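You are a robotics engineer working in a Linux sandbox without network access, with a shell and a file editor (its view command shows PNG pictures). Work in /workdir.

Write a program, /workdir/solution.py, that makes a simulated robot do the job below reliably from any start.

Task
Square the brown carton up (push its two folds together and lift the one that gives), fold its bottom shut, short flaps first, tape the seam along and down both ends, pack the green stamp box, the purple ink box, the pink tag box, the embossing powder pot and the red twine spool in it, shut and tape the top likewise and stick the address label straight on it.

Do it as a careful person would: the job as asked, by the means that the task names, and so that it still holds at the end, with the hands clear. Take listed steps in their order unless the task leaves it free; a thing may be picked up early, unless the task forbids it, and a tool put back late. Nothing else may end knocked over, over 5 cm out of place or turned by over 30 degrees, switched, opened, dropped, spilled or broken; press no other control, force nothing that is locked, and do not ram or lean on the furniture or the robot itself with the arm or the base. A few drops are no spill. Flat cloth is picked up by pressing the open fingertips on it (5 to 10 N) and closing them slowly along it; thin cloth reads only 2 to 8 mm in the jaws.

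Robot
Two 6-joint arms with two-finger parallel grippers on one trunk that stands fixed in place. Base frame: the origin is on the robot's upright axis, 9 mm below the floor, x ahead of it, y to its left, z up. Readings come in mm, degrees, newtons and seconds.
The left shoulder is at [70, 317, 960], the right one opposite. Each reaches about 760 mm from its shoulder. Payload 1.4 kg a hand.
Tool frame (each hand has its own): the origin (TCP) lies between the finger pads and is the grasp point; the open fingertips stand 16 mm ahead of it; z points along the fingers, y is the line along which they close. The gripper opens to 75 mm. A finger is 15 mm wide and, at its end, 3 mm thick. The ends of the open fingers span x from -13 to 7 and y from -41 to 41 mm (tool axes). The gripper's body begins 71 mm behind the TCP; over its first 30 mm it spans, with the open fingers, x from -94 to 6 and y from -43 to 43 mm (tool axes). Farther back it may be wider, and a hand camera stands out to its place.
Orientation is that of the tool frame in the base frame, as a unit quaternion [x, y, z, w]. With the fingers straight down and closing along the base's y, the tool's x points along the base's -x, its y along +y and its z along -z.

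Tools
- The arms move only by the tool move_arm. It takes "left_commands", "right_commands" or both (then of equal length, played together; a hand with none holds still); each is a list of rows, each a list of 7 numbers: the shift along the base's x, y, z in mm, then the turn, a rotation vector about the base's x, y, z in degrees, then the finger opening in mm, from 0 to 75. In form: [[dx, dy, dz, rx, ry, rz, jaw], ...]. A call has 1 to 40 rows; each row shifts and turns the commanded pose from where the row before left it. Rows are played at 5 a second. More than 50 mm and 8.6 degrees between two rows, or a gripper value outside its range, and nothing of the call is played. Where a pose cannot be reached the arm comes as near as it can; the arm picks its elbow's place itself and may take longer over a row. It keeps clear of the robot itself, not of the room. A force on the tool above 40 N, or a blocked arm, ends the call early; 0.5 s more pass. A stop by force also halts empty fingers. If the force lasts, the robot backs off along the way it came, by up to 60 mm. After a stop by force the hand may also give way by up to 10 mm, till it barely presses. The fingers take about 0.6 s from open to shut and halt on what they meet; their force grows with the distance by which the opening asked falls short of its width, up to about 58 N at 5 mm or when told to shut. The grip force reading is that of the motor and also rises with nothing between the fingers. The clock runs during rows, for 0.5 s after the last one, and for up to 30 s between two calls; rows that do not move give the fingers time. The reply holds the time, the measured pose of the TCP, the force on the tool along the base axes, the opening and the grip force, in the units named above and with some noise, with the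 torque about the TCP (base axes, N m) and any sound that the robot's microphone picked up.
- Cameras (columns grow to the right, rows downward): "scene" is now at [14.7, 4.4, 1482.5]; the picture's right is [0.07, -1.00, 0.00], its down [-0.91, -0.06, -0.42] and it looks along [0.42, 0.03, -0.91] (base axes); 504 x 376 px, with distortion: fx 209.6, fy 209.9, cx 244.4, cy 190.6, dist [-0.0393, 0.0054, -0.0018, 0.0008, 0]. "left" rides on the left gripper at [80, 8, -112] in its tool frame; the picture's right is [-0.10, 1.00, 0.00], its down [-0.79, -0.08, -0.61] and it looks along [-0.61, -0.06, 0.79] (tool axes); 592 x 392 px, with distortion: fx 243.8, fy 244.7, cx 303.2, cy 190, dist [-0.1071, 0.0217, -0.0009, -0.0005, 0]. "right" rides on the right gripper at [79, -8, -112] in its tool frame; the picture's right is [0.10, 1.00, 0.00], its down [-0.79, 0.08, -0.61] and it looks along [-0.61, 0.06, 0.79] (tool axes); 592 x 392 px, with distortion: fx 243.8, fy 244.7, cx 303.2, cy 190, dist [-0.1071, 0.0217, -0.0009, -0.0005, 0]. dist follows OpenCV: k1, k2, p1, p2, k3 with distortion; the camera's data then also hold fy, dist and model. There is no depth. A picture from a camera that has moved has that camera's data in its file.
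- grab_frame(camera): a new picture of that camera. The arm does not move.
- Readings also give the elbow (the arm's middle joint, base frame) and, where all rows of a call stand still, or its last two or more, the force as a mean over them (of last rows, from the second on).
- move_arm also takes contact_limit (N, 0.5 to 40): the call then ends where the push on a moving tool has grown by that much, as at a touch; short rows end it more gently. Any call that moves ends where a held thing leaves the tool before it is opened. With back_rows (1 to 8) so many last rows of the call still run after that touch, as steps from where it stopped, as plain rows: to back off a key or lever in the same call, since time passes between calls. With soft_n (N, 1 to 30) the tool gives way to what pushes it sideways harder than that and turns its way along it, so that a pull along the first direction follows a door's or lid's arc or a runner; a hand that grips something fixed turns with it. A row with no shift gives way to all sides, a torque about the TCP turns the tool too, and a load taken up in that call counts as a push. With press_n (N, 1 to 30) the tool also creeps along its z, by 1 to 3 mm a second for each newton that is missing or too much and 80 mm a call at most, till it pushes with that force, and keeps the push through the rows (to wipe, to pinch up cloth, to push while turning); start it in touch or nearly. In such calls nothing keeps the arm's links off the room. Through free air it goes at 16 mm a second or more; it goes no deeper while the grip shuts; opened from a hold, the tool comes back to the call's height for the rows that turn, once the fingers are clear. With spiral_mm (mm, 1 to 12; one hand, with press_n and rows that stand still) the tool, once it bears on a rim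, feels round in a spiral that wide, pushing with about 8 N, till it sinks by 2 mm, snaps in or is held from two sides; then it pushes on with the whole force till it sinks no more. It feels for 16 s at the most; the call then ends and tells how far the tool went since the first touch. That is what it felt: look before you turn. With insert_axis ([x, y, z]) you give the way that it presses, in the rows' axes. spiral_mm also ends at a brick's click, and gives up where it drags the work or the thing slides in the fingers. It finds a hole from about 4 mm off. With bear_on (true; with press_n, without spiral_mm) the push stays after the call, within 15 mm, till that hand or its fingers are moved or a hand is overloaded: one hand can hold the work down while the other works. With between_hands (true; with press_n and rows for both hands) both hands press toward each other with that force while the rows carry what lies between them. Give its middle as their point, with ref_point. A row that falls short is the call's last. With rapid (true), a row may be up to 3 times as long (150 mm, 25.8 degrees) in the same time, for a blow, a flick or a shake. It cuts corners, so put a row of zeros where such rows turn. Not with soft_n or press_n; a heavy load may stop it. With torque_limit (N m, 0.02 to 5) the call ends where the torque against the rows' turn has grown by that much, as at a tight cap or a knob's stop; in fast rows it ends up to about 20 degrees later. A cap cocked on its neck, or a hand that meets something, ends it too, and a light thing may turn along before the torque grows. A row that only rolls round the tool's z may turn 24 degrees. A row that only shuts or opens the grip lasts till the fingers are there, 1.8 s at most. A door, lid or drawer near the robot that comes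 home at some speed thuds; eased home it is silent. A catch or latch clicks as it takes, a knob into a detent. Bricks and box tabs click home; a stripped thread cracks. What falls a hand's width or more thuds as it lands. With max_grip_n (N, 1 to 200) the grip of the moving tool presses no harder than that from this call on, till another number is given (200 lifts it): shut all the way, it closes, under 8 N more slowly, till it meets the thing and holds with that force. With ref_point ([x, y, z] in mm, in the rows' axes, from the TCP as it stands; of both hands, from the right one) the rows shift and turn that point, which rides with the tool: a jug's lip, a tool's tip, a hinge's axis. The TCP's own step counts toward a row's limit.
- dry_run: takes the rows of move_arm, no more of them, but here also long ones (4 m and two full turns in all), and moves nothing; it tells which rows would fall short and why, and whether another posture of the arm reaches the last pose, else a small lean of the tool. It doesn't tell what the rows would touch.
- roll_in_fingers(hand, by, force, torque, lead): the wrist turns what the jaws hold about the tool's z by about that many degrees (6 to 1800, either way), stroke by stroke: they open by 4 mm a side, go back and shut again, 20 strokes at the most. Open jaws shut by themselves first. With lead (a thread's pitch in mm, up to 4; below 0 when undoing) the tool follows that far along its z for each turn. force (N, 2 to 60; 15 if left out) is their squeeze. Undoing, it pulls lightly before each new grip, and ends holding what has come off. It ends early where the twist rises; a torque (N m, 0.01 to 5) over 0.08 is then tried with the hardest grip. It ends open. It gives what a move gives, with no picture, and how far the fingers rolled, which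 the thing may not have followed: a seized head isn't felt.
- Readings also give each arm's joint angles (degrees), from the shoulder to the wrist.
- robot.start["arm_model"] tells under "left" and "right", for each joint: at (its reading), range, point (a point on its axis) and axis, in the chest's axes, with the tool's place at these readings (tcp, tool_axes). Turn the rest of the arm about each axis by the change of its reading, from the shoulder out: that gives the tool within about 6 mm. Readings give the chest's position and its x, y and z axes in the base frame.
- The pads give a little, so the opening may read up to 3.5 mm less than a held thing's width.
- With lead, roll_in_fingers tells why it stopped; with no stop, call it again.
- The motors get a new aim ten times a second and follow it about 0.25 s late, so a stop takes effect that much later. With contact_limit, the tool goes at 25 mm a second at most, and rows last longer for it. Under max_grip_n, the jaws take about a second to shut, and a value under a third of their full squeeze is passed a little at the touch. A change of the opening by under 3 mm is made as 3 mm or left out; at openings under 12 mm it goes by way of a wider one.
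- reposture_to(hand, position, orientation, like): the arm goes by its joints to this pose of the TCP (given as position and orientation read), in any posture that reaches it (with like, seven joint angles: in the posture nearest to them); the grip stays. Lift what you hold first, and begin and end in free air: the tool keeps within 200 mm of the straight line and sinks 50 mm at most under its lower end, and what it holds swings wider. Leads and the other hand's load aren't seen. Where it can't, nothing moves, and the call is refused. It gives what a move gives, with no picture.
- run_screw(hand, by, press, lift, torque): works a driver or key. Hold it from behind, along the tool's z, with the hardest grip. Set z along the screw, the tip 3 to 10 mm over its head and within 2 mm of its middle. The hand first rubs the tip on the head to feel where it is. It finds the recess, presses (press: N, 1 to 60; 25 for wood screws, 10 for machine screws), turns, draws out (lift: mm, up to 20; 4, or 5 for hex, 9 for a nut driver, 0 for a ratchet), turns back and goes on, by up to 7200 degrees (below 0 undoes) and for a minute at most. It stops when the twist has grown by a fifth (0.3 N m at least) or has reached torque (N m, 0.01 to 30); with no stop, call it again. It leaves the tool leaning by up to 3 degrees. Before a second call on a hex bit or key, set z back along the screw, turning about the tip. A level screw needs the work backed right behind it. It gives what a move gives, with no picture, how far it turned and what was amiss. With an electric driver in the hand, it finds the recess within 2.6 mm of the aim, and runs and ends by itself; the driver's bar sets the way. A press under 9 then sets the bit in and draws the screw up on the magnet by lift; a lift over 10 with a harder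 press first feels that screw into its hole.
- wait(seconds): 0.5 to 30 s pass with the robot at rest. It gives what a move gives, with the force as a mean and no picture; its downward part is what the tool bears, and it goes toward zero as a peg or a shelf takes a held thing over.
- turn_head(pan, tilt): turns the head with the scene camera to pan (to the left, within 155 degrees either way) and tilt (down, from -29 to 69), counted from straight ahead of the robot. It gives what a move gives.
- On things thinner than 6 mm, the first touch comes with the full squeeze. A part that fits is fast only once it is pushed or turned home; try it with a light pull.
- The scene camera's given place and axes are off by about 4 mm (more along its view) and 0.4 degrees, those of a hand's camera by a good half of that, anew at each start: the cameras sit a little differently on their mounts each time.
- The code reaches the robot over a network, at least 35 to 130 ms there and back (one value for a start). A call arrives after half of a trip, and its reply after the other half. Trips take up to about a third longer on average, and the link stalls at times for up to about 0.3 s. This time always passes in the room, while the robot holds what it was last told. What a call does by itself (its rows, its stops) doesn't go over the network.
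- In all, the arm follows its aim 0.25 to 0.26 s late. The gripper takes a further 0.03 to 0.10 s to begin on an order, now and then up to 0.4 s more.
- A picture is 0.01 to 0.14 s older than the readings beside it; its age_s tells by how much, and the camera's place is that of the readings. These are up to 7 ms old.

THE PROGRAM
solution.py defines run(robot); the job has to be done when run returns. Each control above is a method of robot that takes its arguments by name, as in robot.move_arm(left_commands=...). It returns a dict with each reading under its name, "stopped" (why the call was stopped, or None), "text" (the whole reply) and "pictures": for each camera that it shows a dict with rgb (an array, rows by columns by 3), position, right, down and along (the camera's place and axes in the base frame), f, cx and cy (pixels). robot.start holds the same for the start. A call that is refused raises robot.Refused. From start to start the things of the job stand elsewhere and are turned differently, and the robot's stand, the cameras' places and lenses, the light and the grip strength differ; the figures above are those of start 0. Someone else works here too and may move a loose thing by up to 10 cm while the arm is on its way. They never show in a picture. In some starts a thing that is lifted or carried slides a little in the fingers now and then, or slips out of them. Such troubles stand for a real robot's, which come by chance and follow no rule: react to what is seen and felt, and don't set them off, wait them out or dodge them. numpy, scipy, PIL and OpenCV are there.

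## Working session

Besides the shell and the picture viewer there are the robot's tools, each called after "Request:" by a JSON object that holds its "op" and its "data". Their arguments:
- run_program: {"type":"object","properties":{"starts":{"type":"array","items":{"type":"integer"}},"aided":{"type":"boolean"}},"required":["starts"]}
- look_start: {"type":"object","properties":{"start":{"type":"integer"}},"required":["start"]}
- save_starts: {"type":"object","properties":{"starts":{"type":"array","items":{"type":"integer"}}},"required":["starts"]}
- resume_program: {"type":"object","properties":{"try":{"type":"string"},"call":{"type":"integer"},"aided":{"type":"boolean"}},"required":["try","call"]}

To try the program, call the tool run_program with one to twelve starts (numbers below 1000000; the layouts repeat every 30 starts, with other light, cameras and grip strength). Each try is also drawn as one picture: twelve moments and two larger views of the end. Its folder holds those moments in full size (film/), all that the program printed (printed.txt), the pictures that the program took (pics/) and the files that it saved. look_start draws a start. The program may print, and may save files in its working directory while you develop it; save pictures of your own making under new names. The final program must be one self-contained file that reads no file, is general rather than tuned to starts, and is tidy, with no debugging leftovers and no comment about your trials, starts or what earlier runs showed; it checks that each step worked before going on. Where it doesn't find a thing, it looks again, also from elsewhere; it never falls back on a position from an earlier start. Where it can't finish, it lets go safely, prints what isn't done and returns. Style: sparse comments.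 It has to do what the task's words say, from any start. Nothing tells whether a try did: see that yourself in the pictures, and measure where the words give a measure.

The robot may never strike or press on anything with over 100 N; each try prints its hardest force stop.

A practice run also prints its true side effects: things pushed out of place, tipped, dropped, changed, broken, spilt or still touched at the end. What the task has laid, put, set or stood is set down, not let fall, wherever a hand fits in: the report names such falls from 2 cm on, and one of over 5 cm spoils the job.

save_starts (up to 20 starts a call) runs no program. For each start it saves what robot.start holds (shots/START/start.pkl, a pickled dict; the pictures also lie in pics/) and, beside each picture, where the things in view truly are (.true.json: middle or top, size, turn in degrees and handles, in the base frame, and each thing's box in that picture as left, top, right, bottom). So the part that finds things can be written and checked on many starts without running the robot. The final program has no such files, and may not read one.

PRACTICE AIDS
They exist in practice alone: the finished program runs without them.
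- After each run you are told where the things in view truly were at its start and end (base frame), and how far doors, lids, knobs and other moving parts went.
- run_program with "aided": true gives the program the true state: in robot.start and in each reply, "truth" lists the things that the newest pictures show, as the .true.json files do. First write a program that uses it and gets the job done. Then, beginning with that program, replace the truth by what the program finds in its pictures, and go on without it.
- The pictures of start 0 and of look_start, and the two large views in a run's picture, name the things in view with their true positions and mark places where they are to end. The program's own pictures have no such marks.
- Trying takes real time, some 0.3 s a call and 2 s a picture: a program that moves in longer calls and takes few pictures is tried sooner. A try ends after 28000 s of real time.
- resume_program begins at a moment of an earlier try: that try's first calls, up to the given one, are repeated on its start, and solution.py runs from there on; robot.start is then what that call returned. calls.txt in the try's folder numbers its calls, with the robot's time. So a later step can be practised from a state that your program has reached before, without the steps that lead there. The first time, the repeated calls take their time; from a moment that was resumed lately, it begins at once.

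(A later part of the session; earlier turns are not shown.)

Request:
{"op": "run_program", "data": {"starts": [169,174,175,165], "aided": true}}

```text
start 169: the program ran to its end; ended at 291 s after 185 calls; force stops 0; side effects: none; picture: runs/096_start169/film.png
truly, at the start (base frame, mm): brown carton middle [368.0, 172.0, 741.0], turned -106.0 degrees; green stamp box middle [423.0, 560.0, 761.0], turned -3.0 degrees; brown carton inside top [325.0, 184.0, 818.0], turned -106.0 degrees; purple ink box middle [418.0, 472.0, 759.0], turned -3.0 degrees; pink tag box middle [414.0, 382.0, 757.0], turned -3.0 degrees; embossing powder pot middle [502.0, 514.0, 765.0], turned -3.0 degrees; red twine spool middle [498.0, 419.0, 766.0], turned -3.0 degrees; address label middle [396.0, -319.0, 815.0], turned -107.0 degrees; brown carton back bottom flap middle [242.0, 52.0, 750.0], turned to 0.0 degrees (shut 90.0, open 0.0); brown carton back wall middle [328.0, 28.0, 750.0], turned to 178.0 degrees (shut 90.0, open 0.0); brown carton back top flap middle [413.0, 4.0, 750.0], turned to 0.0 degrees (shut 90.0, open 0.0); brown carton front bottom flap middle [283.0, 196.0, 741.0], turned to 0.0 degrees (shut 90.0, open 0.0); brown carton left bottom flap middle [295.0, 224.0, 748.0], turned to 0.0 degrees (shut 90.0, open 0.0); brown carton left wall middle [376.0, 201.0, 748.0], turned to 2.0 degrees (shut 90.0, open 0.0); order goods board middle [454.0, 466.0, 745.0], turned -3.0 degrees; red tape gun middle [431.0, -143.0, 769.0], turned 2.0 degrees
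truly, at the end (base frame, mm): brown carton middle [386.0, 162.0, 741.0], turned -92.0 degrees; green stamp box middle [423.0, 560.0, 761.0], turned -3.0 degrees; brown carton inside top [342.0, 163.0, 818.0], turned -92.0 degrees; purple ink box middle [418.0, 472.0, 759.0], turned -3.0 degrees; pink tag box middle [414.0, 382.0, 757.0], turned -3.0 degrees; embossing powder pot middle [502.0, 514.0, 765.0], turned -3.0 degrees; red twine spool middle [498.0, 419.0, 766.0], turned -3.0 degrees; address label middle [396.0, -319.0, 815.0], turned -107.0 degrees; red tape gun middle [431.0, -143.0, 769.0], turned 2.0 degrees; brown carton left wall middle [388.0, 217.0, 799.0], turned to 46.9 degrees (shut 90.0, open 0.0); brown carton right wall middle [380.0, 4.0, 797.0], turned to 46.9 degrees (shut 90.0, open 0.0); order goods board middle [454.0, 466.0, 745.0], turned -3.0 degrees; brown carton left top flap middle [473.0, 213.0, 799.0], turned to 0.3 degrees (shut 90.0, open 0.0); brown carton right bottom flap middle [295.0, 7.0, 797.0], turned to -0.0 degrees (shut 90.0, open 0.0); brown carton back wall middle [382.0, 59.0, 855.0], turned to 133.1 degrees (shut 90.0, open 0.0); brown carton left bottom flap middle [303.0, 220.0, 799.0], turned to -0.0 degrees (shut 90.0, open 0.0)
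truly, parts that move: brown carton back bottom flap turns from 90 (shut) to 0 (open) degrees: 0 at the start, 0 to 0 on the way, 0 at the end; brown carton back wall turns from 90 (shut) to 0 (open) degrees: 178 at the start, 79.4 to 178 on the way, 133.1 at the end; brown carton back top flap turns from 90 (shut) to 0 (open) degrees: 0 at the start, 0 to 0 on the way, 0 at the end; brown carton front bottom flap turns from 90 (shut) to 0 (open) degrees: 0 at the start, 0 to 0.1 on the way, 0.1 at the end; brown carton left bottom flap turns from 90 (shut) to 0 (open) degrees: 0 at the start, 0 to 0 on the way, -0 at the end; brown carton left wall turns from 90 (shut) to 0 (open) degrees: 2 at the start, 2 to 100.6 on the way, 46.9 at the end; brown carton left top flap turns from 90 (shut) to 0 (open) degrees: 0 at the start, 0 to 0.3 on the way, 0.3 at the end; brown carton front top flap turns from 90 (shut) to 0 (open) degrees: 0 at the start, 0 to 0 on the way, 0 at the end
FAILED 1 185 Failed('the carton does not open')

start 174: the program ran to its end; ended at 163 s after 107 calls; force stops 1, the hardest at 40 N; side effects: none; picture: runs/096_start174/film.png
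truly, at the start (base frame, mm): green stamp box middle [395.0, 324.0, 762.0], turned 125.0 degrees; brown carton inside top [488.0, 153.0, 819.0], turned -82.0 degrees; purple ink box middle [467.0, 375.0, 760.0], turned 125.0 degrees; pink tag box middle [540.0, 428.0, 758.0], turned 125.0 degrees; embossing powder pot middle [382.0, 415.0, 766.0], turned 125.0 degrees; red twine spool middle [459.0, 471.0, 767.0], turned 125.0 degrees; address label middle [668.0, -333.0, 816.0], turned -83.0 degrees; brown carton back bottom flap middle [464.0, -2.0, 751.0], turned to 0.0 degrees (shut 90.0, open 0.0); brown carton right bottom flap middle [472.0, -31.0, 745.0], turned to -0.0 degrees (shut 90.0, open 0.0); brown carton front bottom flap middle [444.0, 147.0, 742.0], turned to 0.0 degrees (shut 90.0, open 0.0); brown carton left bottom flap middle [443.0, 177.0, 749.0], turned to 0.0 degrees (shut 90.0, open 0.0); brown carton back wall middle [552.0, 10.0, 751.0], turned to 178.0 degrees (shut 90.0, open 0.0); brown carton left wall middle [528.0, 189.0, 749.0], turned to 2.0 degrees (shut 90.0, open 0.0); order goods board middle [449.0, 407.0, 746.0], turned 125.0 degrees; red tape gun middle [606.0, -149.0, 770.0], turned 4.0 degrees; brown carton back top flap middle [640.0, 23.0, 751.0], turned to 0.0 degrees (shut 90.0, open 0.0)
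truly, at the end (base frame, mm): brown carton middle [431.0, 59.0, 742.0], turned -73.0 degrees; green stamp box middle [395.0, 324.0, 762.0], turned 125.0 degrees; purple ink box middle [467.0, 375.0, 760.0], turned 125.0 degrees; pink tag box middle [540.0, 428.0, 758.0], turned 125.0 degrees; embossing powder pot middle [382.0, 415.0, 766.0], turned 125.0 degrees; red twine spool middle [459.0, 471.0, 767.0], turned 125.0 degrees; address label middle [668.0, -333.0, 816.0], turned -83.0 degrees; brown carton back bottom flap middle [348.0, 27.0, 896.0], turned to 0.0 degrees (shut 90.0, open 0.0); brown carton back wall middle [433.0, 54.0, 896.0], turned to 92.1 degrees (shut 90.0, open 0.0); brown carton back top flap middle [517.0, 81.0, 896.0], turned to 0.0 degrees (shut 90.0, open 0.0); brown carton left bottom flap middle [319.0, 133.0, 819.0], turned to 0.0 degrees (shut 90.0, open 0.0)
truly, parts that move: brown carton back bottom flap turns from 90 (shut) to 0 (open) degrees: 0 at the start, 0 to 0 on the way, 0 at the end; brown carton right bottom flap turns from 90 (shut) to 0 (open) degrees: -0 at the start, -0 to -0 on the way, 0 at the end; brown carton front bottom flap turns from 90 (shut) to 0 (open) degrees: 0 at the start, 0 to 0 on the way, 0 at the end; brown carton left bottom flap turns from 90 (shut) to 0 (open) degrees: 0 at the start, 0 to 0 on the way, 0 at the end; brown carton back wall turns from 90 (shut) to 0 (open) degrees: 178 at the start, 45 to 178 on the way, 92.1 at the end; brown carton left wall turns from 90 (shut) to 0 (open) degrees: 2 at the start, 2 to 109.5 on the way, 87.9 at the end; brown carton back top flap turns from 90 (shut) to 0 (open) degrees: 0 at the start, 0 to 0 on the way, 0 at the end; brown carton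 left top flap turns from 90 (shut) to 0 (open) degrees: 0 at the start, 0 to 1.2 on the way, 1.2 at the end
reached 2 107 163.3

start 175: the program ran to its end; ended at 147 s after 99 calls; force stops 0; side effects: none; picture: runs/096_start175/film.png
truly, at the start (base frame, mm): brown carton middle [468.0, 289.0, 742.0], turned -68.0 degrees; green stamp box middle [323.0, 593.0, 761.0], turned 62.0 degrees; brown carton inside top [426.0, 272.0, 819.0], turned -68.0 degrees; purple ink box middle [401.0, 552.0, 759.0], turned 62.0 degrees; pink tag box middle [480.0, 510.0, 757.0], turned 62.0 degrees; embossing powder pot middle [398.0, 646.0, 765.0], turned 62.0 degrees; red twine spool middle [482.0, 602.0, 766.0], turned 62.0 degrees; address label middle [622.0, -203.0, 815.0], turned -82.0 degrees; brown carton back bottom flap middle [443.0, 117.0, 751.0], turned to 0.0 degrees (shut 90.0, open 0.0); order goods board middle [421.0, 582.0, 745.0], turned 62.0 degrees; brown carton front bottom flap middle [385.0, 255.0, 742.0], turned to 0.0 degrees (shut 90.0, open 0.0); brown carton left bottom flap middle [378.0, 285.0, 748.0], turned to 0.0 degrees (shut 90.0, open 0.0); brown carton back wall middle [525.0, 151.0, 751.0], turned to 178.0 degrees (shut 90.0, open 0.0); red tape gun middle [564.0, -64.0, 769.0], turned 11.0 degrees; brown carton left wall middle [456.0, 317.0, 748.0], turned to 2.0 degrees (shut 90.0, open 0.0); brown carton back top flap middle [607.0, 184.0, 751.0], turned to 0.0 degrees (shut 90.0, open 0.0)
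truly, at the end (base frame, mm): brown carton middle [440.0, 174.0, 742.0], turned -90.0 degrees; green stamp box middle [323.0, 593.0, 761.0], turned 62.0 degrees; purple ink box middle [401.0, 552.0, 759.0], turned 62.0 degrees; pink tag box middle [480.0, 510.0, 757.0], turned 62.0 degrees; embossing powder pot middle [398.0, 646.0, 765.0], turned 62.0 degrees; red twine spool middle [482.0, 602.0, 766.0], turned 62.0 degrees; address label middle [622.0, -203.0, 815.0], turned -82.0 degrees; brown carton back wall middle [440.0, 167.0, 895.0], turned to 92.5 degrees (shut 90.0, open 0.0); brown carton back top flap middle [529.0, 166.0, 895.0], turned to 0.0 degrees (shut 90.0, open 0.0); brown carton right wall middle [439.0, 64.0, 819.0], turned to 87.5 degrees (shut 90.0, open 0.0); brown carton back bottom flap middle [351.0, 168.0, 895.0], turned to 0.0 degrees (shut 90.0, open 0.0); brown carton left wall middle [441.0, 277.0, 819.0], turned to 87.5 degrees (shut 90.0, open 0.0); brown carton right top flap middle [524.0, 63.0, 818.0], turned to -0.0 degrees (shut 90.0, open 0.0); brown carton right bottom flap middle [354.0, 64.0, 818.0], turned to 0.0 degrees (shut 90.0, open 0.0); brown carton left bottom flap middle [356.0, 278.0, 819.0], turned to 0.0 degrees (shut 90.0, open 0.0); brown carton left top flap middle [526.0, 277.0, 819.0], turned to 0.0 degrees (shut 90.0, open 0.0)
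truly, parts that move: brown carton back bottom flap turns from 90 (shut) to 0 (open) degrees: 0 at the start, 0 to 0 on the way, 0 at the end; brown carton front bottom flap turns from 90 (shut) to 0 (open) degrees: 0 at the start, 0 to 0 on the way, 0 at the end; brown carton left bottom flap turns from 90 (shut) to 0 (open) degrees: 0 at the start, 0 to 0 on the way, 0 at the end; brown carton back wall turns from 90 (shut) to 0 (open) degrees: 178 at the start, 45 to 178 on the way, 92.5 at the end; brown carton left wall turns from 90 (shut) to 0 (open) degrees: 2 at the start, 2 to 135 on the way, 87.5 at the end; brown carton back top flap turns from 90 (shut) to 0 (open) degrees: 0 at the start, 0 to 0 on the way, 0 at the end; brown carton left top flap turns from 90 (shut) to 0 (open) degrees: 0 at the start, 0 to 0 on the way, 0 at the end; brown carton right bottom flap turns from 90 (shut) to 0 (open) degrees: -0 at the start, -0 to -0 on the way, 0 at the end
reached 2 99 146.8

start 165: the program ran to its end; ended at 133 s after 89 calls; force stops 0; side effects: none; picture: runs/096_start165/film.png
truly, at the start (base frame, mm): brown carton middle [489.0, 58.0, 739.0], turned -95.0 degrees; green stamp box middle [514.0, 416.0, 758.0], turned -1.0 degrees; brown carton inside top [444.0, 62.0, 816.0], turned -95.0 degrees; purple ink box middle [512.0, 328.0, 756.0], turned -1.0 degrees; pink tag box middle [511.0, 238.0, 754.0], turned -1.0 degrees; embossing powder pot middle [595.0, 373.0, 762.0], turned -1.0 degrees; red twine spool middle [594.0, 278.0, 763.0], turned -1.0 degrees; address label middle [493.0, -458.0, 812.0], turned -85.0 degrees; brown carton back bottom flap middle [386.0, -83.0, 748.0], turned to 0.0 degrees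 (shut 90.0, open 0.0); brown carton back wall middle [474.0, -92.0, 748.0], turned to 178.0 degrees (shut 90.0, open 0.0); brown carton front bottom flap middle [400.0, 66.0, 739.0], turned to 0.0 degrees (shut 90.0, open 0.0); brown carton left bottom flap middle [407.0, 96.0, 745.0], turned to 0.0 degrees (shut 90.0, open 0.0); brown carton back top flap middle [563.0, -100.0, 748.0], turned to 0.0 degrees (shut 90.0, open 0.0); brown carton left wall middle [492.0, 88.0, 745.0], turned to 2.0 degrees (shut 90.0, open 0.0); red tape gun middle [500.0, -259.0, 766.0], turned -10.0 degrees; brown carton front top flap middle [577.0, 49.0, 739.0], turned to 0.0 degrees (shut 90.0, open 0.0)
truly, at the end (base frame, mm): brown carton middle [427.0, 66.0, 739.0], turned -99.0 degrees; green stamp box middle [514.0, 416.0, 758.0], turned -1.0 degrees; purple ink box middle [512.0, 328.0, 756.0], turned -1.0 degrees; pink tag box middle [511.0, 238.0, 754.0], turned -1.0 degrees; embossing powder pot middle [595.0, 373.0, 762.0], turned -1.0 degrees; red twine spool middle [594.0, 278.0, 763.0], turned -1.0 degrees; address label middle [493.0, -458.0, 812.0], turned -85.0 degrees; brown carton back wall middle [425.0, 58.0, 892.0], turned to 93.2 degrees (shut 90.0, open 0.0); brown carton right wall middle [409.0, -43.0, 816.0], turned to 86.8 degrees (shut 90.0, open 0.0); brown carton back bottom flap middle [338.0, 72.0, 892.0], turned to 0.0 degrees (shut 90.0, open 0.0); brown carton back top flap middle [513.0, 43.0, 892.0], turned to 0.0 degrees (shut 90.0, open 0.0); brown carton left wall middle [444.0, 167.0, 816.0], turned to 86.8 degrees (shut 90.0, open 0.0); brown carton right bottom flap middle [325.0, -30.0, 815.0], turned to -0.0 degrees (shut 90.0,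 open 0.0); brown carton right top flap middle [492.0, -57.0, 815.0], turned to -0.0 degrees (shut 90.0, open 0.0); brown carton left bottom flap middle [360.0, 181.0, 816.0], turned to -0.0 degrees (shut 90.0, open 0.0); brown carton left top flap middle [527.0, 153.0, 816.0], turned to -0.0 degrees (shut 90.0, open 0.0)
truly, parts that move: brown carton back bottom flap turns from 90 (shut) to 0 (open) degrees: 0 at the start, 0 to 0 on the way, 0 at the end; brown carton back wall turns from 90 (shut) to 0 (open) degrees: 178 at the start, 45 to 178 on the way, 93.2 at the end; brown carton front bottom flap turns from 90 (shut) to 0 (open) degrees: 0 at the start, 0 to 0 on the way, 0 at the end; brown carton left bottom flap turns from 90 (shut) to 0 (open) degrees: 0 at the start, 0 to 0 on the way, -0 at the end; brown carton back top flap turns from 90 (shut) to 0 (open) degrees: 0 at the start, 0 to 0 on the way, 0 at the end; brown carton left wall turns from 90 (shut) to 0 (open) degrees: 2 at the start, 2 to 109.7 on the way, 86.8 at the end; brown carton front top flap turns from 90 (shut) to 0 (open) degrees: 0 at the start, 0 to 0 on the way, 0 at the end; brown carton left top flap turns from 90 (shut) to 0 (open) degrees: 0 at the start, 0 to 0 on the way, -0 at the end
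reached 2 89 132.5
```

```bash
cd /workdir && for s in 169 174 175 165; do echo == $s $(grep -E "down |touch|squeezed|bend|stopped" runs/096_start$s/log.txt | cut -d' ' -f3- | cut -c1-70); done
```

```text
== 169 down -1.30 8.61 down -0.98 -0.48 touch -0.98 -0.48 9.75 3.50 15.70 squeezed 18.94 10.50 3.10 15.00 bend 36 [1.7 182.3 0.6] [-2 -153.9 94.1] 25.41 bend 90 [-4 71.2 1.3] [-0.9 -132 146 ] 124.98 bend 103 [1.2 200.7 220.7] [-9.3 -136.2 107 ] 18.73 down -1.43 touch -1.43 -8.87 3.80 12.90 down -1.15 touch -1.15 -8.31 3.80 15.70 down -1.35 touch -1.35 -7.02 3.80 19.90 down -1.16 touch -1.16 -5.34 3.80 15.70 down -1.11 touch -1.11 -4.55 3.50 12.90 down -1.41 touch -1.41 -5.18 3.80 15.70
== 174 down 0.15 1.39 touch 0.15 1.39 4.67 3.60 15.60 squeezed 23.07 3.95 3.20 15.20 bend 36 [1.8 180 1.7] [1.1 -155.1 90 ] 21.32 !! {'stopped': 'stopped in row 8 (left hand): the force on the tool bend 90 [8.7 145.6 2.7] [0.7 -166.9 118.6] 34.45 bend 90 [1.7 40.2 3 ] [-4.2 -142 148.7] 134.50 bend 103 [-0.5 165.3 217.1] [-2.7 -123.4 142.9] 69.86 bend 118 [-0.5 165.3 217.1] [-3.9 -93.8 120.4] 91.35 bend 149 [-0.5 165.3 217.1] [1.7 -56.2 107.3] 120.68
== 175 down -0.29 -0.09 touch -0.29 -0.09 8.22 3.40 15.50 squeezed 23.08 7.81 3.10 15.10 bend 36 [0.1 185.3 1.3] [0.9 -151.3 91.5] 23.28 bend 90 [1.1 57 2.3] [-0.7 -154.3 148.3] 114.90 bend 103 [0.4 184.2 217.7] [-0.7 -119.7 141.1] 58.26 bend 118 [0.4 184.2 217.7] [0.9 -85.6 123 ] 85.79 bend 149 [0.4 184.2 217.7] [9.4 -42.1 106.2] 119.27
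== 165 down 0.21 -0.54 touch 0.21 -0.54 8.47 3.50 15.50 squeezed 19.85 8.94 3.20 15.10 bend 36 [0.1 178.8 1.5] [2 -156.8 93.2] 24.98 bend 90 [0.4 120.5 2.4] [-0.7 -93.4 148 ] 114.15 bend 103 [-0.4 250.5 217.1] [-0.9 -59.7 142.4] 53.85 bend 118 [-0.5 250.6 217.1] [0.4 -25 127.7] 83.15 bend 149 [-0.4 250.6 217.1] [5.2 26.5 105.2] 122.29
```

```bash
cd /workdir && cat src/h_square.py && cat dev.sh && wc -l src/*.py
```

```text
# ---------------------------------------------------------------- handling the carton

FOLD = 180
FLAT_AREA = np.vstack([grid((-126, 126), range(-180, 181, 30), [0], [0]),
                       grid(range(-100, 101, 25), (-180, 180), [0], [0]), grid([0], (-54, 54), [0], [126])])
FLAT_FOLDS = grid([0], (-FOLD, FOLD), [0], [0])
LEAN = 20
BENDING_FORCES = (6, 11.5, 11, 9, 7.3, 6, 4, 1.7, -0.8), (0, -0.5, -1.5, -2.3, -2.7, -4, -6, -10.5, -5.3)
FOLDING_BACK = (132, 7.5), (115, 3.8), (100, 2.5), (85, 1.2), (70, 0)
WRIST_PLAY = grid(range(-30, 21, 2), range(-20, 46, 5))


def lack(room, wanted):
    return np.maximum(wanted - room, 0) ** 2


def slanted(az, pitch):
    """Fingers pointing along az and down by pitch, the camera under them."""
    return rot(Z, az) @ rot(Y, pitch - 90) @ DOWN


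def level(arm, az, dip):
    """Fingers pointing along az and down by dip, one above the other, the camera on the arm's inner side."""
    return rot(Z, az) @ axes(rot(Y, dip) @ X, -arm.side * Y)


def folder(arm, angle, off=0, force=0):
    """The fingertips on the outside of a short flap, about the carton's rim."""
    s, c = sincos(angle)
    normal, r = unit((0, arm.side * c, max(s, 0))), 58 if angle > 0 else FLAP
    p = vec(-6, arm.side * (104 - r * s), r * c + 55 - r) + (4 + off) * normal
    return tip_at(p, rot(X, -15 * arm.side) @ slanted(0, 74)), -force * normal


class Handling(Bench):
    cramped = False

    def table_room(self, balls):
        """Millimetres between these balls and the other things, as seen from above."""
        posts = [Solid(s.pose, 0 * Z, 2 * s.half + 999 * Z, form=s.form)
                 for s in self.obstacles(self.carton) if s not in self.fixed]
        return clearance(balls, posts + self.fixed)

    @cached_property
    def station(self):
        """The work place: near both arms, with room to turn the carton; its x halves the angle between the arms."""
        spots = grid(range(380, 600, 5), range(-200, 360, 5), [self.table], [134])
        cost = lack(self.table_room(spots[:, None]), 25)
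        cost += lack(self.depth(spots), 125) + lack(spots[:, 0], 440)
        x, y, _, _ = spots[(cost + norm(spots[:, :2] - (455, 15)) ** 2 / 100).argmin()]
        return frame(x, y, self.table, np.mean([arm.bearing((x, y)) for arm in self.arms]))

    def best_place(self, poses, yaw, price=lambda F: 0):
        """The frame near the station in which the arms best reach these poses, given about the carton's rim."""
        steps = grid(range(-60, 100, 12), range(-96, 100, 12), [0], range(-20, 21, 4))
        F = frame(*(steps + (*self.station[:2, 3], self.carton.rim, yaw)).T)
        cost = price(F) + norm(steps / (20, 20, 1, 5)) ** 2 + lack(self.depth(F[:, :3, 3]), 115) + lack(F[:, 0, 3], 435)
        cost += lack(self.table_room(carried(F, grid([0], [0], [-100], [134]))), 15)
        for arm, T in poses:
            q, margin = arm.kin.solve(F @ T)
            room = arm.room(q, self.obstacles(self.carton), jaw=0)
            cost += lack(margin, 12) + lack(room, 20) / 4 + 3 * lack(room, 6)
        log("  place", cost.min(), steps[cost.argmin()])
        return F[cost.argmin()]

    def across(self):
        """The carton's frame with y along its length and x away from the robot."""
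        F = frame(*self.carton.values[:2], self.table, self.carton.values[3] + 90)
        return F if F[:3, 0] @ self.station[:3, 0] > 0 else turned(F, 180)

    def leaning(self, arm, y, z, lean=LEAN):
        """A fingertip at a fold, pointing down and inward; a cramped right hand tilts away from the tape gun."""
        back = np.interp(z, (30, 110), (8, 0)) * (self.cramped and arm is self.right)
        return tip_at((0, y, z), rot(Y, -back) @ rot(X, -arm.side * lean) @ DOWN, TIP + (3 - 5 * arm.side) * Y)

    def slide_at(self, F):
        """How far the left fold is to travel while the carton opens."""
        return np.clip(75 - dot(self.station[:3, 3] - F[..., :3, 3], F[..., :3, 1]), 0, 130)

    def lay_out(self):
        """Drags the flat carton to where both hands have room at its folds."""
        def frames(places):
            return frame(places[..., 0], places[..., 1], self.table, places[..., 2])

        def room(places):
            F = frames(places)
            return np.minimum(self.table_room(carried(F, FLAT_AREA)), self.depth(F[..., :3, 3]) - 55)

        solids, (x, y, _) = self.obstacles(self.carton), self.station[:3, 3]
        for tolerance in range(10, 130, 15):
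            here = vec(*self.carton.values[:2], wrap(self.carton.values[3] + 90))
            places = np.vstack([here, grid(x + np.arange(-90, 70, 15), y + np.arange(-140, 210, 7), range(-28, 37, 4))])
            F, wanted = frames(places), vec([4], [12])
            tube = F[:, :3, 3] + (75 - self.slide_at(F))[:, None] * F[:, :3, 1]
            cost = (norm(tube - self.station[:3, 3]) / 20) ** 2 + ((places[:, 2] - heading(self.station)) / 7) ** 2
            cost = cost + lack(room(places), wanted) + lack(self.depth(carried(F, FLAT_FOLDS)).min(-1) - 40, wanted)
            for arm in self.arms:
                q, margin = arm.kin.solve(F @ self.leaning(arm, arm.side * (FOLD + 9), 5))
                cost += 2 * lack(arm.room(q, solids, jaw=8 - 8 * arm.side), wanted) + lack(2 * margin, wanted + 4)
                cost += lack((tube + 110 * arm.side * F[:, :3, 1])[:, 0] - 365, wanted)
            best = cost[1].argmin()
            if cost[0, 0] < cost[0, best] + tolerance:
                return
            path = detour(here, places[best], lambda places: [room(places)], vec(30, 30, 8), 16)[0]
            self.drag(frames(path[:1 + math.ceil(20 / (1 + abs(path[-1, 2] - here[2]) // 55))]))
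        raise Failed("the flat carton does not slide into place")

    def drag(self, path):
        def press(arm, F, up=0):
            p = apply(F, arm.side * spot + (11 + up) * Z)
            return tip_at(p, slanted(arm.bearing(p), 78))

        def stroke(arm):
            poses = [press(arm, F) for F in path]
            pulls = [2.5 * unit(apply(B, TIP) - apply(A, TIP) + 1e-3) for A, B in zip(poses, poses[1:])]
            return [(T, pull - 6 * Z) for T, pull in zip(poses[:1] + poses + poses[-1:], [0] + pulls + [pulls[-1], 0])]

        flat = self.carton
        spot = rot(Z, heading(self.station) - heading(path[len(path) // 2])) @ (92 * Y)
        self.approach(flat, lambda: {arm: press(arm, turned(flat.frame, 90), 60) for arm in self.arms})
        if norm(flat.values[:2] - path[0][:2, 3]) < 12:
            self.both(lambda arm: [press(arm, path[0])], speed=15)
            self.both(stroke, speed=10)
            self.both(lambda arm: [press(arm, path[-1]), press(arm, path[-1], 90)], speed=20)
            flat.values[:4] = *path[-1][:3, 3], heading(path[-1]) - 90
            self.find(flat)

    def fold_at(self, arm):
        """Where this arm's fingertip meets its fold, along the carton and above the table."""
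        s, c = sincos(self.carton.skew)
        return arm.side * (105 + 77 * s), 2.5 if arm is self.left else 1.2 + 150 * c

    def span(self):
        return norm(self.left.tip - self.right.tip)

    def crack(self, jaw, squeeze):
        """Pushes the folds together with the right one held up; False if a fingertip misses its fold."""
        def at(arm, out, up, push=0, down=0):
            y, z = self.fold_at(arm)
            F = self.across()
            force = -push * arm.side * F[:3, 1] - down * Z
            return F @ self.leaning(arm, y + arm.side * out, z + up + error.get(arm, 0)), force

        def touch_down(gaps):
            while all(gaps.values()):
                self.both(lambda arm: [at(arm, gaps[arm][0], 10)] * 2, speed=15)
                self.settle(left, right, times=1)
                self.both(lambda arm: [at(arm, gaps[arm][0], 0, 0, weight[arm])] * 2, speed=5)
                high = {arm: arm.tip[2] - apply(arm.goal, TIP)[2] for arm in self.arms if weight[arm]}
                log("  down", *high.values())
                if max(high.values()) <= 2.7:
                    break
                gaps = {arm: rest[1:] if high.get(arm, 0) > 2.7 else rest for arm, rest in gaps.items()}
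                self.cramped |= len(gaps[right]) < 3
            return high

        (left, right), error, flat = self.arms, {}, self.carton is self.flat
        self.approach(self.carton, lambda: {arm: at(arm, 12, 55)[0] for arm in self.arms}, jaw=20)
        left.jaw, right.jaw, weight = 4, jaw, {left: 2.5, right: 2.5 * flat}
        error = touch_down({arm: [8, 13, 5] for arm in self.arms})
        if max(error.values()) > 4.5:
            return False
        self.both(lambda arm: [at(arm, 0, 0, push, weight[arm]) for push in (1, 3, 5, 7)], speed=4)
        least = norm(np.subtract(*map(self.fold_at, self.arms))) - 3
        log("  touch", *error.values(), self.span() - least - 3, left.width, right.width)
        if self.span() > least and self.carton.skew > 80:
            pushes, lift = (7, squeeze, squeeze, squeeze, squeeze, 11), max(23 - self.fold_at(right)[1], 4)
            self.move({left: [at(left, 0, 0, push, 2.5 - push / 16) for push in pushes],
                       right: [at(right, 0, lift, push, push / 13 - 0.6) for push in pushes]}, 5)
            log("  squeezed", right.tip[2] - self.table, self.span() - least - 3, left.width, right.width)
        return self.span() > least

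    def bend(self):
        """Lifts the right fold on past square, so that the creases set. Returns where the left fold ends."""
        def shift(angle):
            return slide * np.clip((angle - 36) / 54, 0, 1)

        def hands(angle):
            (s, c), fold = sincos(angle), y - shift(angle)
            push = vec(0, *(np.interp(angle, (2, 8, 20, 36, 50, 75, 90, 100, 140), force) for force in BENDING_FORCES))
            brace = vec(0, -push[1] - min(shift(angle) / 2, 2.5), -2.5)
            lean = np.interp(angle, (20, 50, 90, 140), (LEAN, 35, 35, 25))
            return {left: (F @ self.leaning(left, fold, 2, np.interp(angle, (25, 88), (LEAN, 33))), F[:3, :3] @ brace),
                    right: (F @ self.leaning(right, fold - 212 - 150 * c, 3 + 150 * s, lean), F[:3, :3] @ push)}

        def play(first, last, *arms, pace=3):
            angles = np.linspace(first, last, 2 + round(abs(last - first) / pace))
            done = self.move({arm: [hands(angle)[arm] for angle in angles] for arm in arms})
            log("  bend", last, apply(inv(F), left.tip), apply(inv(F), right.tip), span - self.span())
            return done

        def opening():
            return math.degrees(math.asin(np.clip((right.tip[2] - self.table) / 150, 0.15, 0.98)))

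        (left, right), F, span = self.arms, self.across(), self.span()
        start = opening()
        y, slide, gives = apply(inv(F), left.tip)[1] - 2, self.slide_at(F) * (start < 40), True
        if start < 20:
            gives, start = play(start, 36, left, right) and 8 < span - self.span() < 50, 36
        for pace in 3, 1.5, 1:
            done = play(start, 90 if gives else 2, left, right, pace=pace)
            if done or left.tip[2] > self.table + 12:
                break
            start = opening()
            y = apply(inv(F), left.tip)[1] - 2 + shift(start)
        risen = done and right.tip[2] > self.table + 140
        y, slide = apply(inv(F), left.tip)[1] - 2, 0
        if risen:
            self.go(left, *[F @ self.leaning(left, y + out, up, 33)
                            for out, up in ((6, 5), (15, 40), (85, 150), (130, 220))], speed=25)
            for first, last in (92, 103), (106, 118), (121, 149):
                if right.tip[2] > self.table + 150 * sincos(first)[0] - 14:
                    play(first, last, right)
            self.go(right, right.pose, shifted(right.pose, 50 * Z), speed=4)
            self.go(right, shifted(right.goal, 70 * (Z - F[:3, 1])), speed=15)
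        else:
            self.back_off(F)
        return y

    def back_off(self, F):
        self.both(lambda arm: [(arm.pose, arm.force / 2), arm.pose, shifted(arm.pose, 8 * arm.side * F[:3, 1] + 2 * Z)],
                  speed=5)
        self.both(lambda arm: [shifted(arm.goal, 6 * arm.side * F[:3, 1] + 60 * Z),
                               F @ self.leaning(arm, 260 * arm.side, 200)], speed=20)

    def recognise(self, *guesses):
        """Takes the carton to be as in the first guess that fits the pictures well, or else as in the best."""
        views = self.look()
        best = next((guess for guess in guesses if guess.fit(views, 60, 25) and guess.score > 0.6), None)
        self.things[0] = best or self.search(*guesses)
        if self.carton.skew > 86:
            self.flat.values, self.things[0] = self.carton.values[:4], self.flat

    def square(self):
        for jaw, squeeze in (16, 19), (13, 20), (16, 22), (19, 22), (16, 25), (13, 25), (16, 28):
            if self.carton.skew > 68:
                self.lay_out()
            if self.crack(jaw, squeeze):
                y = self.bend()
            else:
                y = apply(inv(self.across()), self.left.tip)[1]
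                self.back_off(self.across())
            F = self.across()
            middles = {skew: y - 3 - HALF_LENGTH - HALF_WIDTH * sincos(skew)[0] for skew in (3, 25, 50, 68, 80)}
            guesses = [Carton((*apply(F, middle * Y), heading(F) - 90, skew)) for skew, middle in middles.items()]
            self.things[0] = guesses[0]
            self.recognise(*guesses, self.flat)
            if self.carton.skew < 8:
                return
        raise Failed("the carton does not open")

    def wrist(self, arm, F, half, up=0):
        """The best pose, and its cost, for fingertips on an upright wall half a span to the arm's side of a frame.

        They grip only while the fingers are nearly level; the hand rolls as the frame tilts."""
        inward = -arm.side * F[:3, 1]
        p = F[:3, 3] - half * inward + up * Z
        square_on = -arm.side * wrap(azimuth(inward) - arm.bearing(p))
        natural = np.interp(square_on, (-10, 55, 125), (12, 38, 74)), azimuth((F[2, 2], -F[2, 0]))
        swing, twist = (WRIST_PLAY + natural).T
        T = frame(*p, arm.bearing(p) - arm.side * swing) @ pose(R=level(arm, 0, 13))
        T = T @ frame(0, 0, 0, -arm.side * twist) @ pose(-TIP)
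        q, margin = arm.kin.solve(T)
        room = arm.room(q, self.obstacles(self.carton), jaw=0)
        lacks = lack(margin, 10) + lack(room, 12) + lack(60 - abs(square_on - swing), 0)
        best = (lacks + norm(WRIST_PLAY / (5, 8)) ** 2).argmin()
        return T[best], lacks[best]

    def clamp(self, half, path_of, force=5):
        """Presses a fingertip on each of two opposite walls and carries the point between them through some frames."""
        def at(arm, F, push=0, out=0, up=0):
            return self.wrist(arm, F, half + BOARD + out, up)[0], -push * arm.side * F[:3, 1]

        def hover():
            F = path_of()[0]
            return {arm: at(arm, F, 0, 32, 25)[0] for arm in self.arms}

        self.approach(self.carton, hover, "scene")
        first, *_, last = path = path_of()
        self.both(lambda arm: [at(arm, first, 0, 14)], speed=18)
        self.both(lambda arm: [at(arm, first, push) for push in (0, 1.5, 3, force)], speed=5)
        self.both(lambda arm: [at(arm, F, force) for F in path], speed=11, turn=3.2)
        log("  clamp", *[apply(inv(last), arm.tip) for arm in self.arms])
        self.both(lambda arm: [at(arm, last, push) for push in (force, 3, 1.5, 0)]
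                  + [at(arm, last, 0, 20), at(arm, last, 0, 32, 25)], speed=12)

    def roll(self, grip, edge, beyond, lying, bottom_shut):
        """Tips the carton over its far edge, so that its middle ends that far beyond the edge; True if it went over."""
        def path():
            for ahead in range(0, 120, 15):
                self.planned = self.station @ pose(ahead * X)
                A, B = self.across() @ pose(edge * X), self.planned @ pose(-beyond * X)
                frames = [blend(A, B, min(a / drawn_back, 1), 0 * X) @ swung(a) for a in range(0, 91, 5)]
                on_table = self.depth(apply(B, grid([0], (-HALF_LENGTH, HALF_LENGTH), [0]))).min() > 22
                if on_table and all(self.wrist(arm, F, HALF_LENGTH + BOARD)[1] < 50
                                    for F in frames[4::2] for arm in self.arms):
                    break
            return frames

        def swung(angle):
            pull, lift, twist = (np.interp(angle, (0, top - 35, top + 5, 90), course)
                                 for course in ((0, 0, 0, 14), (0, 4, 12, 7), (0, 0, 60, 20)))
            return pose(rot(Y, angle) @ lever + (pull, 0, lift), rot(Y, twist))

        lever = vec(grip[0] - edge, 0, grip[1])
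        top = azimuth((lever[2], -lever[0]))
        drawn_back = top + 8 if lying else top - 12
        self.clamp(HALF_LENGTH, path, 6.5 if bottom_shut else 5)
        rolled = [Carton((*self.planned[:3, 3], heading(self.station) + 90, skew), lying, bottom_shut)
                  for skew in ([0] if bottom_shut else [0, -15, -28])]
        self.carton.values[:3] = apply(self.planned, (grip[1] - beyond - grip[0]) * X)
        self.recognise(*rolled, self.carton)
        return self.carton in rolled

    def stand_up(self):
        if self.carton.lying and self.carton.skew > 9:
            self.square()
        if self.carton.lying and not self.roll((-35, 83), 125, 78, lying=False, bottom_shut=False):
            raise Failed("the carton does not tip onto its flaps")
        if self.carton.skew < -11:
            self.square_again()

    def square_again(self):
        """Squeezes the standing carton along its longer diagonal, past square, so that the creases set anew."""
        def at(arm, skew, push=0, out=0, up=0):
            F = self.rim_frame() @ pose(-30 * Z)
            wall = F @ pose(arm.side * HALF_LENGTH * Y, rot(Z, skew)) @ pose(-50 * arm.side * X)
            return self.wrist(arm, wall, BOARD + out, up)[0], push * unit((F - wall)[:3, 3])

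        self.face_robot()
        self.approach(self.carton, lambda: {arm: at(arm, self.carton.skew, 0, 32, 25)[0] for arm in self.arms}, "scene")
        stages = np.linspace((self.carton.skew, 0), (42, 5), 14)
        self.both(lambda arm: [at(arm, stages[0, 0], 0, 14)], speed=18)
        self.both(lambda arm: [at(arm, *stage) for stage in stages], speed=6)
        log("  again", self.span())
        self.both(lambda arm: [at(arm, *stage) for stage in np.linspace(stages[-1], (-10, 0), 10)], speed=10)
        self.both(lambda arm: [at(arm, -10, 0, 32, 25)], speed=12)
        self.recognise(Carton((*self.carton.values[:4], -4), lying=False), self.carton)
        if self.carton.skew < -13:
            raise Failed("the carton does not stay square")
        self.face_robot()

    def faces(self, seam, place, slack):
        return norm(self.carton.values[:2] - place[:2]) < slack[0] and abs(seam - self.carton.values[3]) < slack[1]

    def face(self, seam, place=None, slack=(10, 3.5)):
        """Turns and slides the standing carton till its seam has this heading and its middle this place."""
        def path():
            now = carton.values[3]
            left = seam - now
            start = wrap(now - heading(self.station) + np.clip(left, -90, 90) / 2, 90) - np.clip(left, -90, 90) / 2
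            start = start if abs(start) <= 57 else wrap(start, 90)
            self.planned = np.clip(start + left, -52, 52) - start
            A = frame(*carton.values[:2], carton.rim - 24, heading(self.station) + start)
            B = frame(*place[:2], carton.rim - 24, heading(A) + self.planned)
            return [A] + [shifted(blend(A, B, s), 3 * Z) for s in np.linspace(0, 1, 9)] + [B]

        carton, place = self.carton, self.station[:3, 3] if place is None else place
        for _ in range(7):
            if self.faces(seam, place, slack):
                return
            on_ends = abs(wrap(heading(path()[0]) - carton.values[3], 180)) > 45
            self.clamp(HALF_LENGTH if on_ends else HALF_WIDTH, path)
            carton.values[:4] = *place[:2], self.table, carton.values[3] + self.planned
            self.find(carton, "scene")
        raise Failed("the carton does not turn into place")

    def rim_frame(self):
        F = self.across()
        F[2, 3] = self.carton.rim
        return F

    def flap_toward(self, way):
        return round((azimuth(way) - self.carton.values[3]) / 90) % 4

    def spread_long_flaps(self):
        """Bends them outward a little; one that leans inward bars the short flaps' way."""
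        def at(arm, out, up=0, force=0):
            F = self.rim_frame()
            T = tip_at((-arm.side * out, 0, 54 + up), slanted(7 - 75 * arm.side, 50))
            return F @ T, -force * arm.side * F[:3, 0]

        self.approach(self.carton, lambda: {arm: at(arm, 54, 50)[0] for arm in self.arms}, "scene")
        self.both(lambda arm: [at(arm, 54), at(arm, 66), at(arm, 84, 0, 5.5), at(arm, 84, 0, 5.5)], speed=12)
        log("  spread", *[apply(inv(self.rim_frame()), arm.tip) for arm in self.arms])
        self.both(lambda arm: [at(arm, 66), at(arm, 66, 70)], speed=12)
        self.carton.flaps[1::2] = -3
        self.park()
        self.find(self.carton, loose=range(4))
        self.face_robot()

    def fold_short_flaps(self):
        def at(*stage):
            F, (T, force) = self.rim_frame(), folder(*stage)
            return F @ T, F[:3, :3] @ force

        def now(arm):
            return self.carton.flaps[self.flap_toward(arm.side * self.station[:3, 1])]

        def stroke(arm, first, last):
            return [at(arm, a, 0, np.interp(a, (now(arm), now(arm) + 45, 132), (0, 4, 7.5)))
                    for a in np.maximum(np.linspace(first, last, 10), now(arm))]

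        barred = self.carton.flaps[1::2].max() > 2.5
        for _ in range(4):
            if barred:
                self.spread_long_flaps()
            self.approach(self.carton, lambda: {arm: at(arm, now(arm), 35)[0] for arm in self.arms}, "scene")
            self.both(lambda arm: [at(arm, now(arm), 8)] + stroke(arm, now(arm), 42), speed=14)
            log("  short", *[apply(inv(self.rim_frame()), arm.tip) for arm in self.arms], self.span())
            barred = self.span() > 185
            if not barred:
                self.both(lambda arm: stroke(arm, 51, 132) + [at(arm, a, 0, f) for a, f in FOLDING_BACK], speed=14)
            self.both(lambda arm: [arm.pose, shifted(arm.pose, 80 * Z + 60 * arm.side * self.station[:3, 1])], speed=25)
            self.carton.flaps[::2] = 0 if barred else 67
            self.find(self.carton, loose=range(4))
            if self.carton.flaps[::2].min() > 57:
                return
        raise Failed("the short flaps do not stay folded")

    def face_robot(self):
        yaw = self.carton.values[3]
        self.face(yaw + wrap(heading(self.station) + 90 - yaw, 180), slack=(25, 8))

    def fold_long_flap(self, far):
        """Presses the flap's corner down with the right hand's flank."""
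        def at(angle, up=0, force=0):
            s, c = sincos(angle)
            r = np.interp(angle, (50, 90), (76, 70))
            p = (76 - r * s, -105, r * c + 9 + up) if far else (r * s - 88, -105, r * c + 11 + up)
            return F @ tip_at(p, level(right, 70, 12), right.point), -force * Z

        right, F = self.right, self.rim_frame()
        i = self.flap_toward(F[:3, 0] * (1 if far else -1))
        now, right.point = self.carton.flaps[i], TIP - (22 if far else 30) * Z
        self.reach({right: at(now, 30)[0]}, 0)
        self.go(right, at(now, 8), at(now), at(now, 0, 10),
                *[at(a, 0, np.interp(a, (0, 12, 25, 42, 70), (11, 15, 15, 11.5, 6.5)))
                  for a in np.linspace(now, 90, 18)], speed=10)
        down = right.tip[2] < self.carton.rim + 35
        log("  long", apply(inv(F), right.tip))
        self.go(right, *[at(a, 4) for a in np.linspace(90, 30, 8)], at(20, 35), speed=15)
        right.point, self.carton.flaps[i] = TIP, 42 if down else now

    def fold_flaps(self):
        def holder(z):
            F, (s, _) = self.rim_frame(), sincos(carton.flaps)
            gap = FLAP / 2 * (s[2] - s[0]) * carton.frame[:3, 0]
            return shifted(F @ tip_at((-28, 0, z), slanted(0, 72)), gap)

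        def hover():
            return {left: holder(110), right: self.rim_frame() @ tip_at((60, -170, 125), level(right, 70, 12))}

        (left, right), carton = self.arms, self.carton
        self.fold_short_flaps()
        for _ in range(4):
            self.face_robot()
            far = self.flap_toward(self.station[:3, 0])
            if carton.flaps[far] < 32:
                self.approach(carton, hover)
                self.go(left, holder(45), speed=20, jaw=75)
                self.settle(left)
                self.go(left, (holder(-8), -3 * Z), speed=10)
                log("  holder", apply(inv(self.rim_frame()), left.tip))
                self.fold_long_flap(True)
                self.go(left, holder(110), shifted(holder(130), 150 * self.station[:3, 1]), speed=18)
                self.find(carton, loose=range(4))
            if carton.flaps[far] >= 32:
                self.fold_long_flap(False)
                self.find(carton, loose=range(4))
            if carton.flaps[1::2].min() >= 32:
                return
        raise Failed("the long flaps do not stay folded")


#!/bin/bash
# dev.sh UNTIL [run step] : builds a development solution.py; with run+step it embeds that state and prints the call to resume from
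cd /workdir; R='""'
if [ -n "$2" ]; then R=$(python3 -c "
import base64,zlib;print(repr(base64.b64encode(zlib.compress(open('runs/$2/state$3.pkl','rb').read())).decode()))")
OMP_NUM_THREADS=1 python3 -c "
exec(open('dev/lib.py').read()); print('resume at call',load('runs/$2/state$3.pkl')[1])"; fi
echo "RESUME=$R" > /tmp/res.py; ./build.py /tmp/res.py "UNTIL=$1" dev/hooks.py $EXTRA
   125 src/a_base.py
   124 src/b_kin.py
   246 src/c_bot.py
   181 src/d_calib.py
   250 src/e_fit.py
   147 src/f_things.py
   193 src/g_bench.py
   475 src/h_square.py
   293 src/i_tape.py
   174 src/j_pack.py
    83 src/k_label.py
    44 src/z_job.py
  2335 total
```

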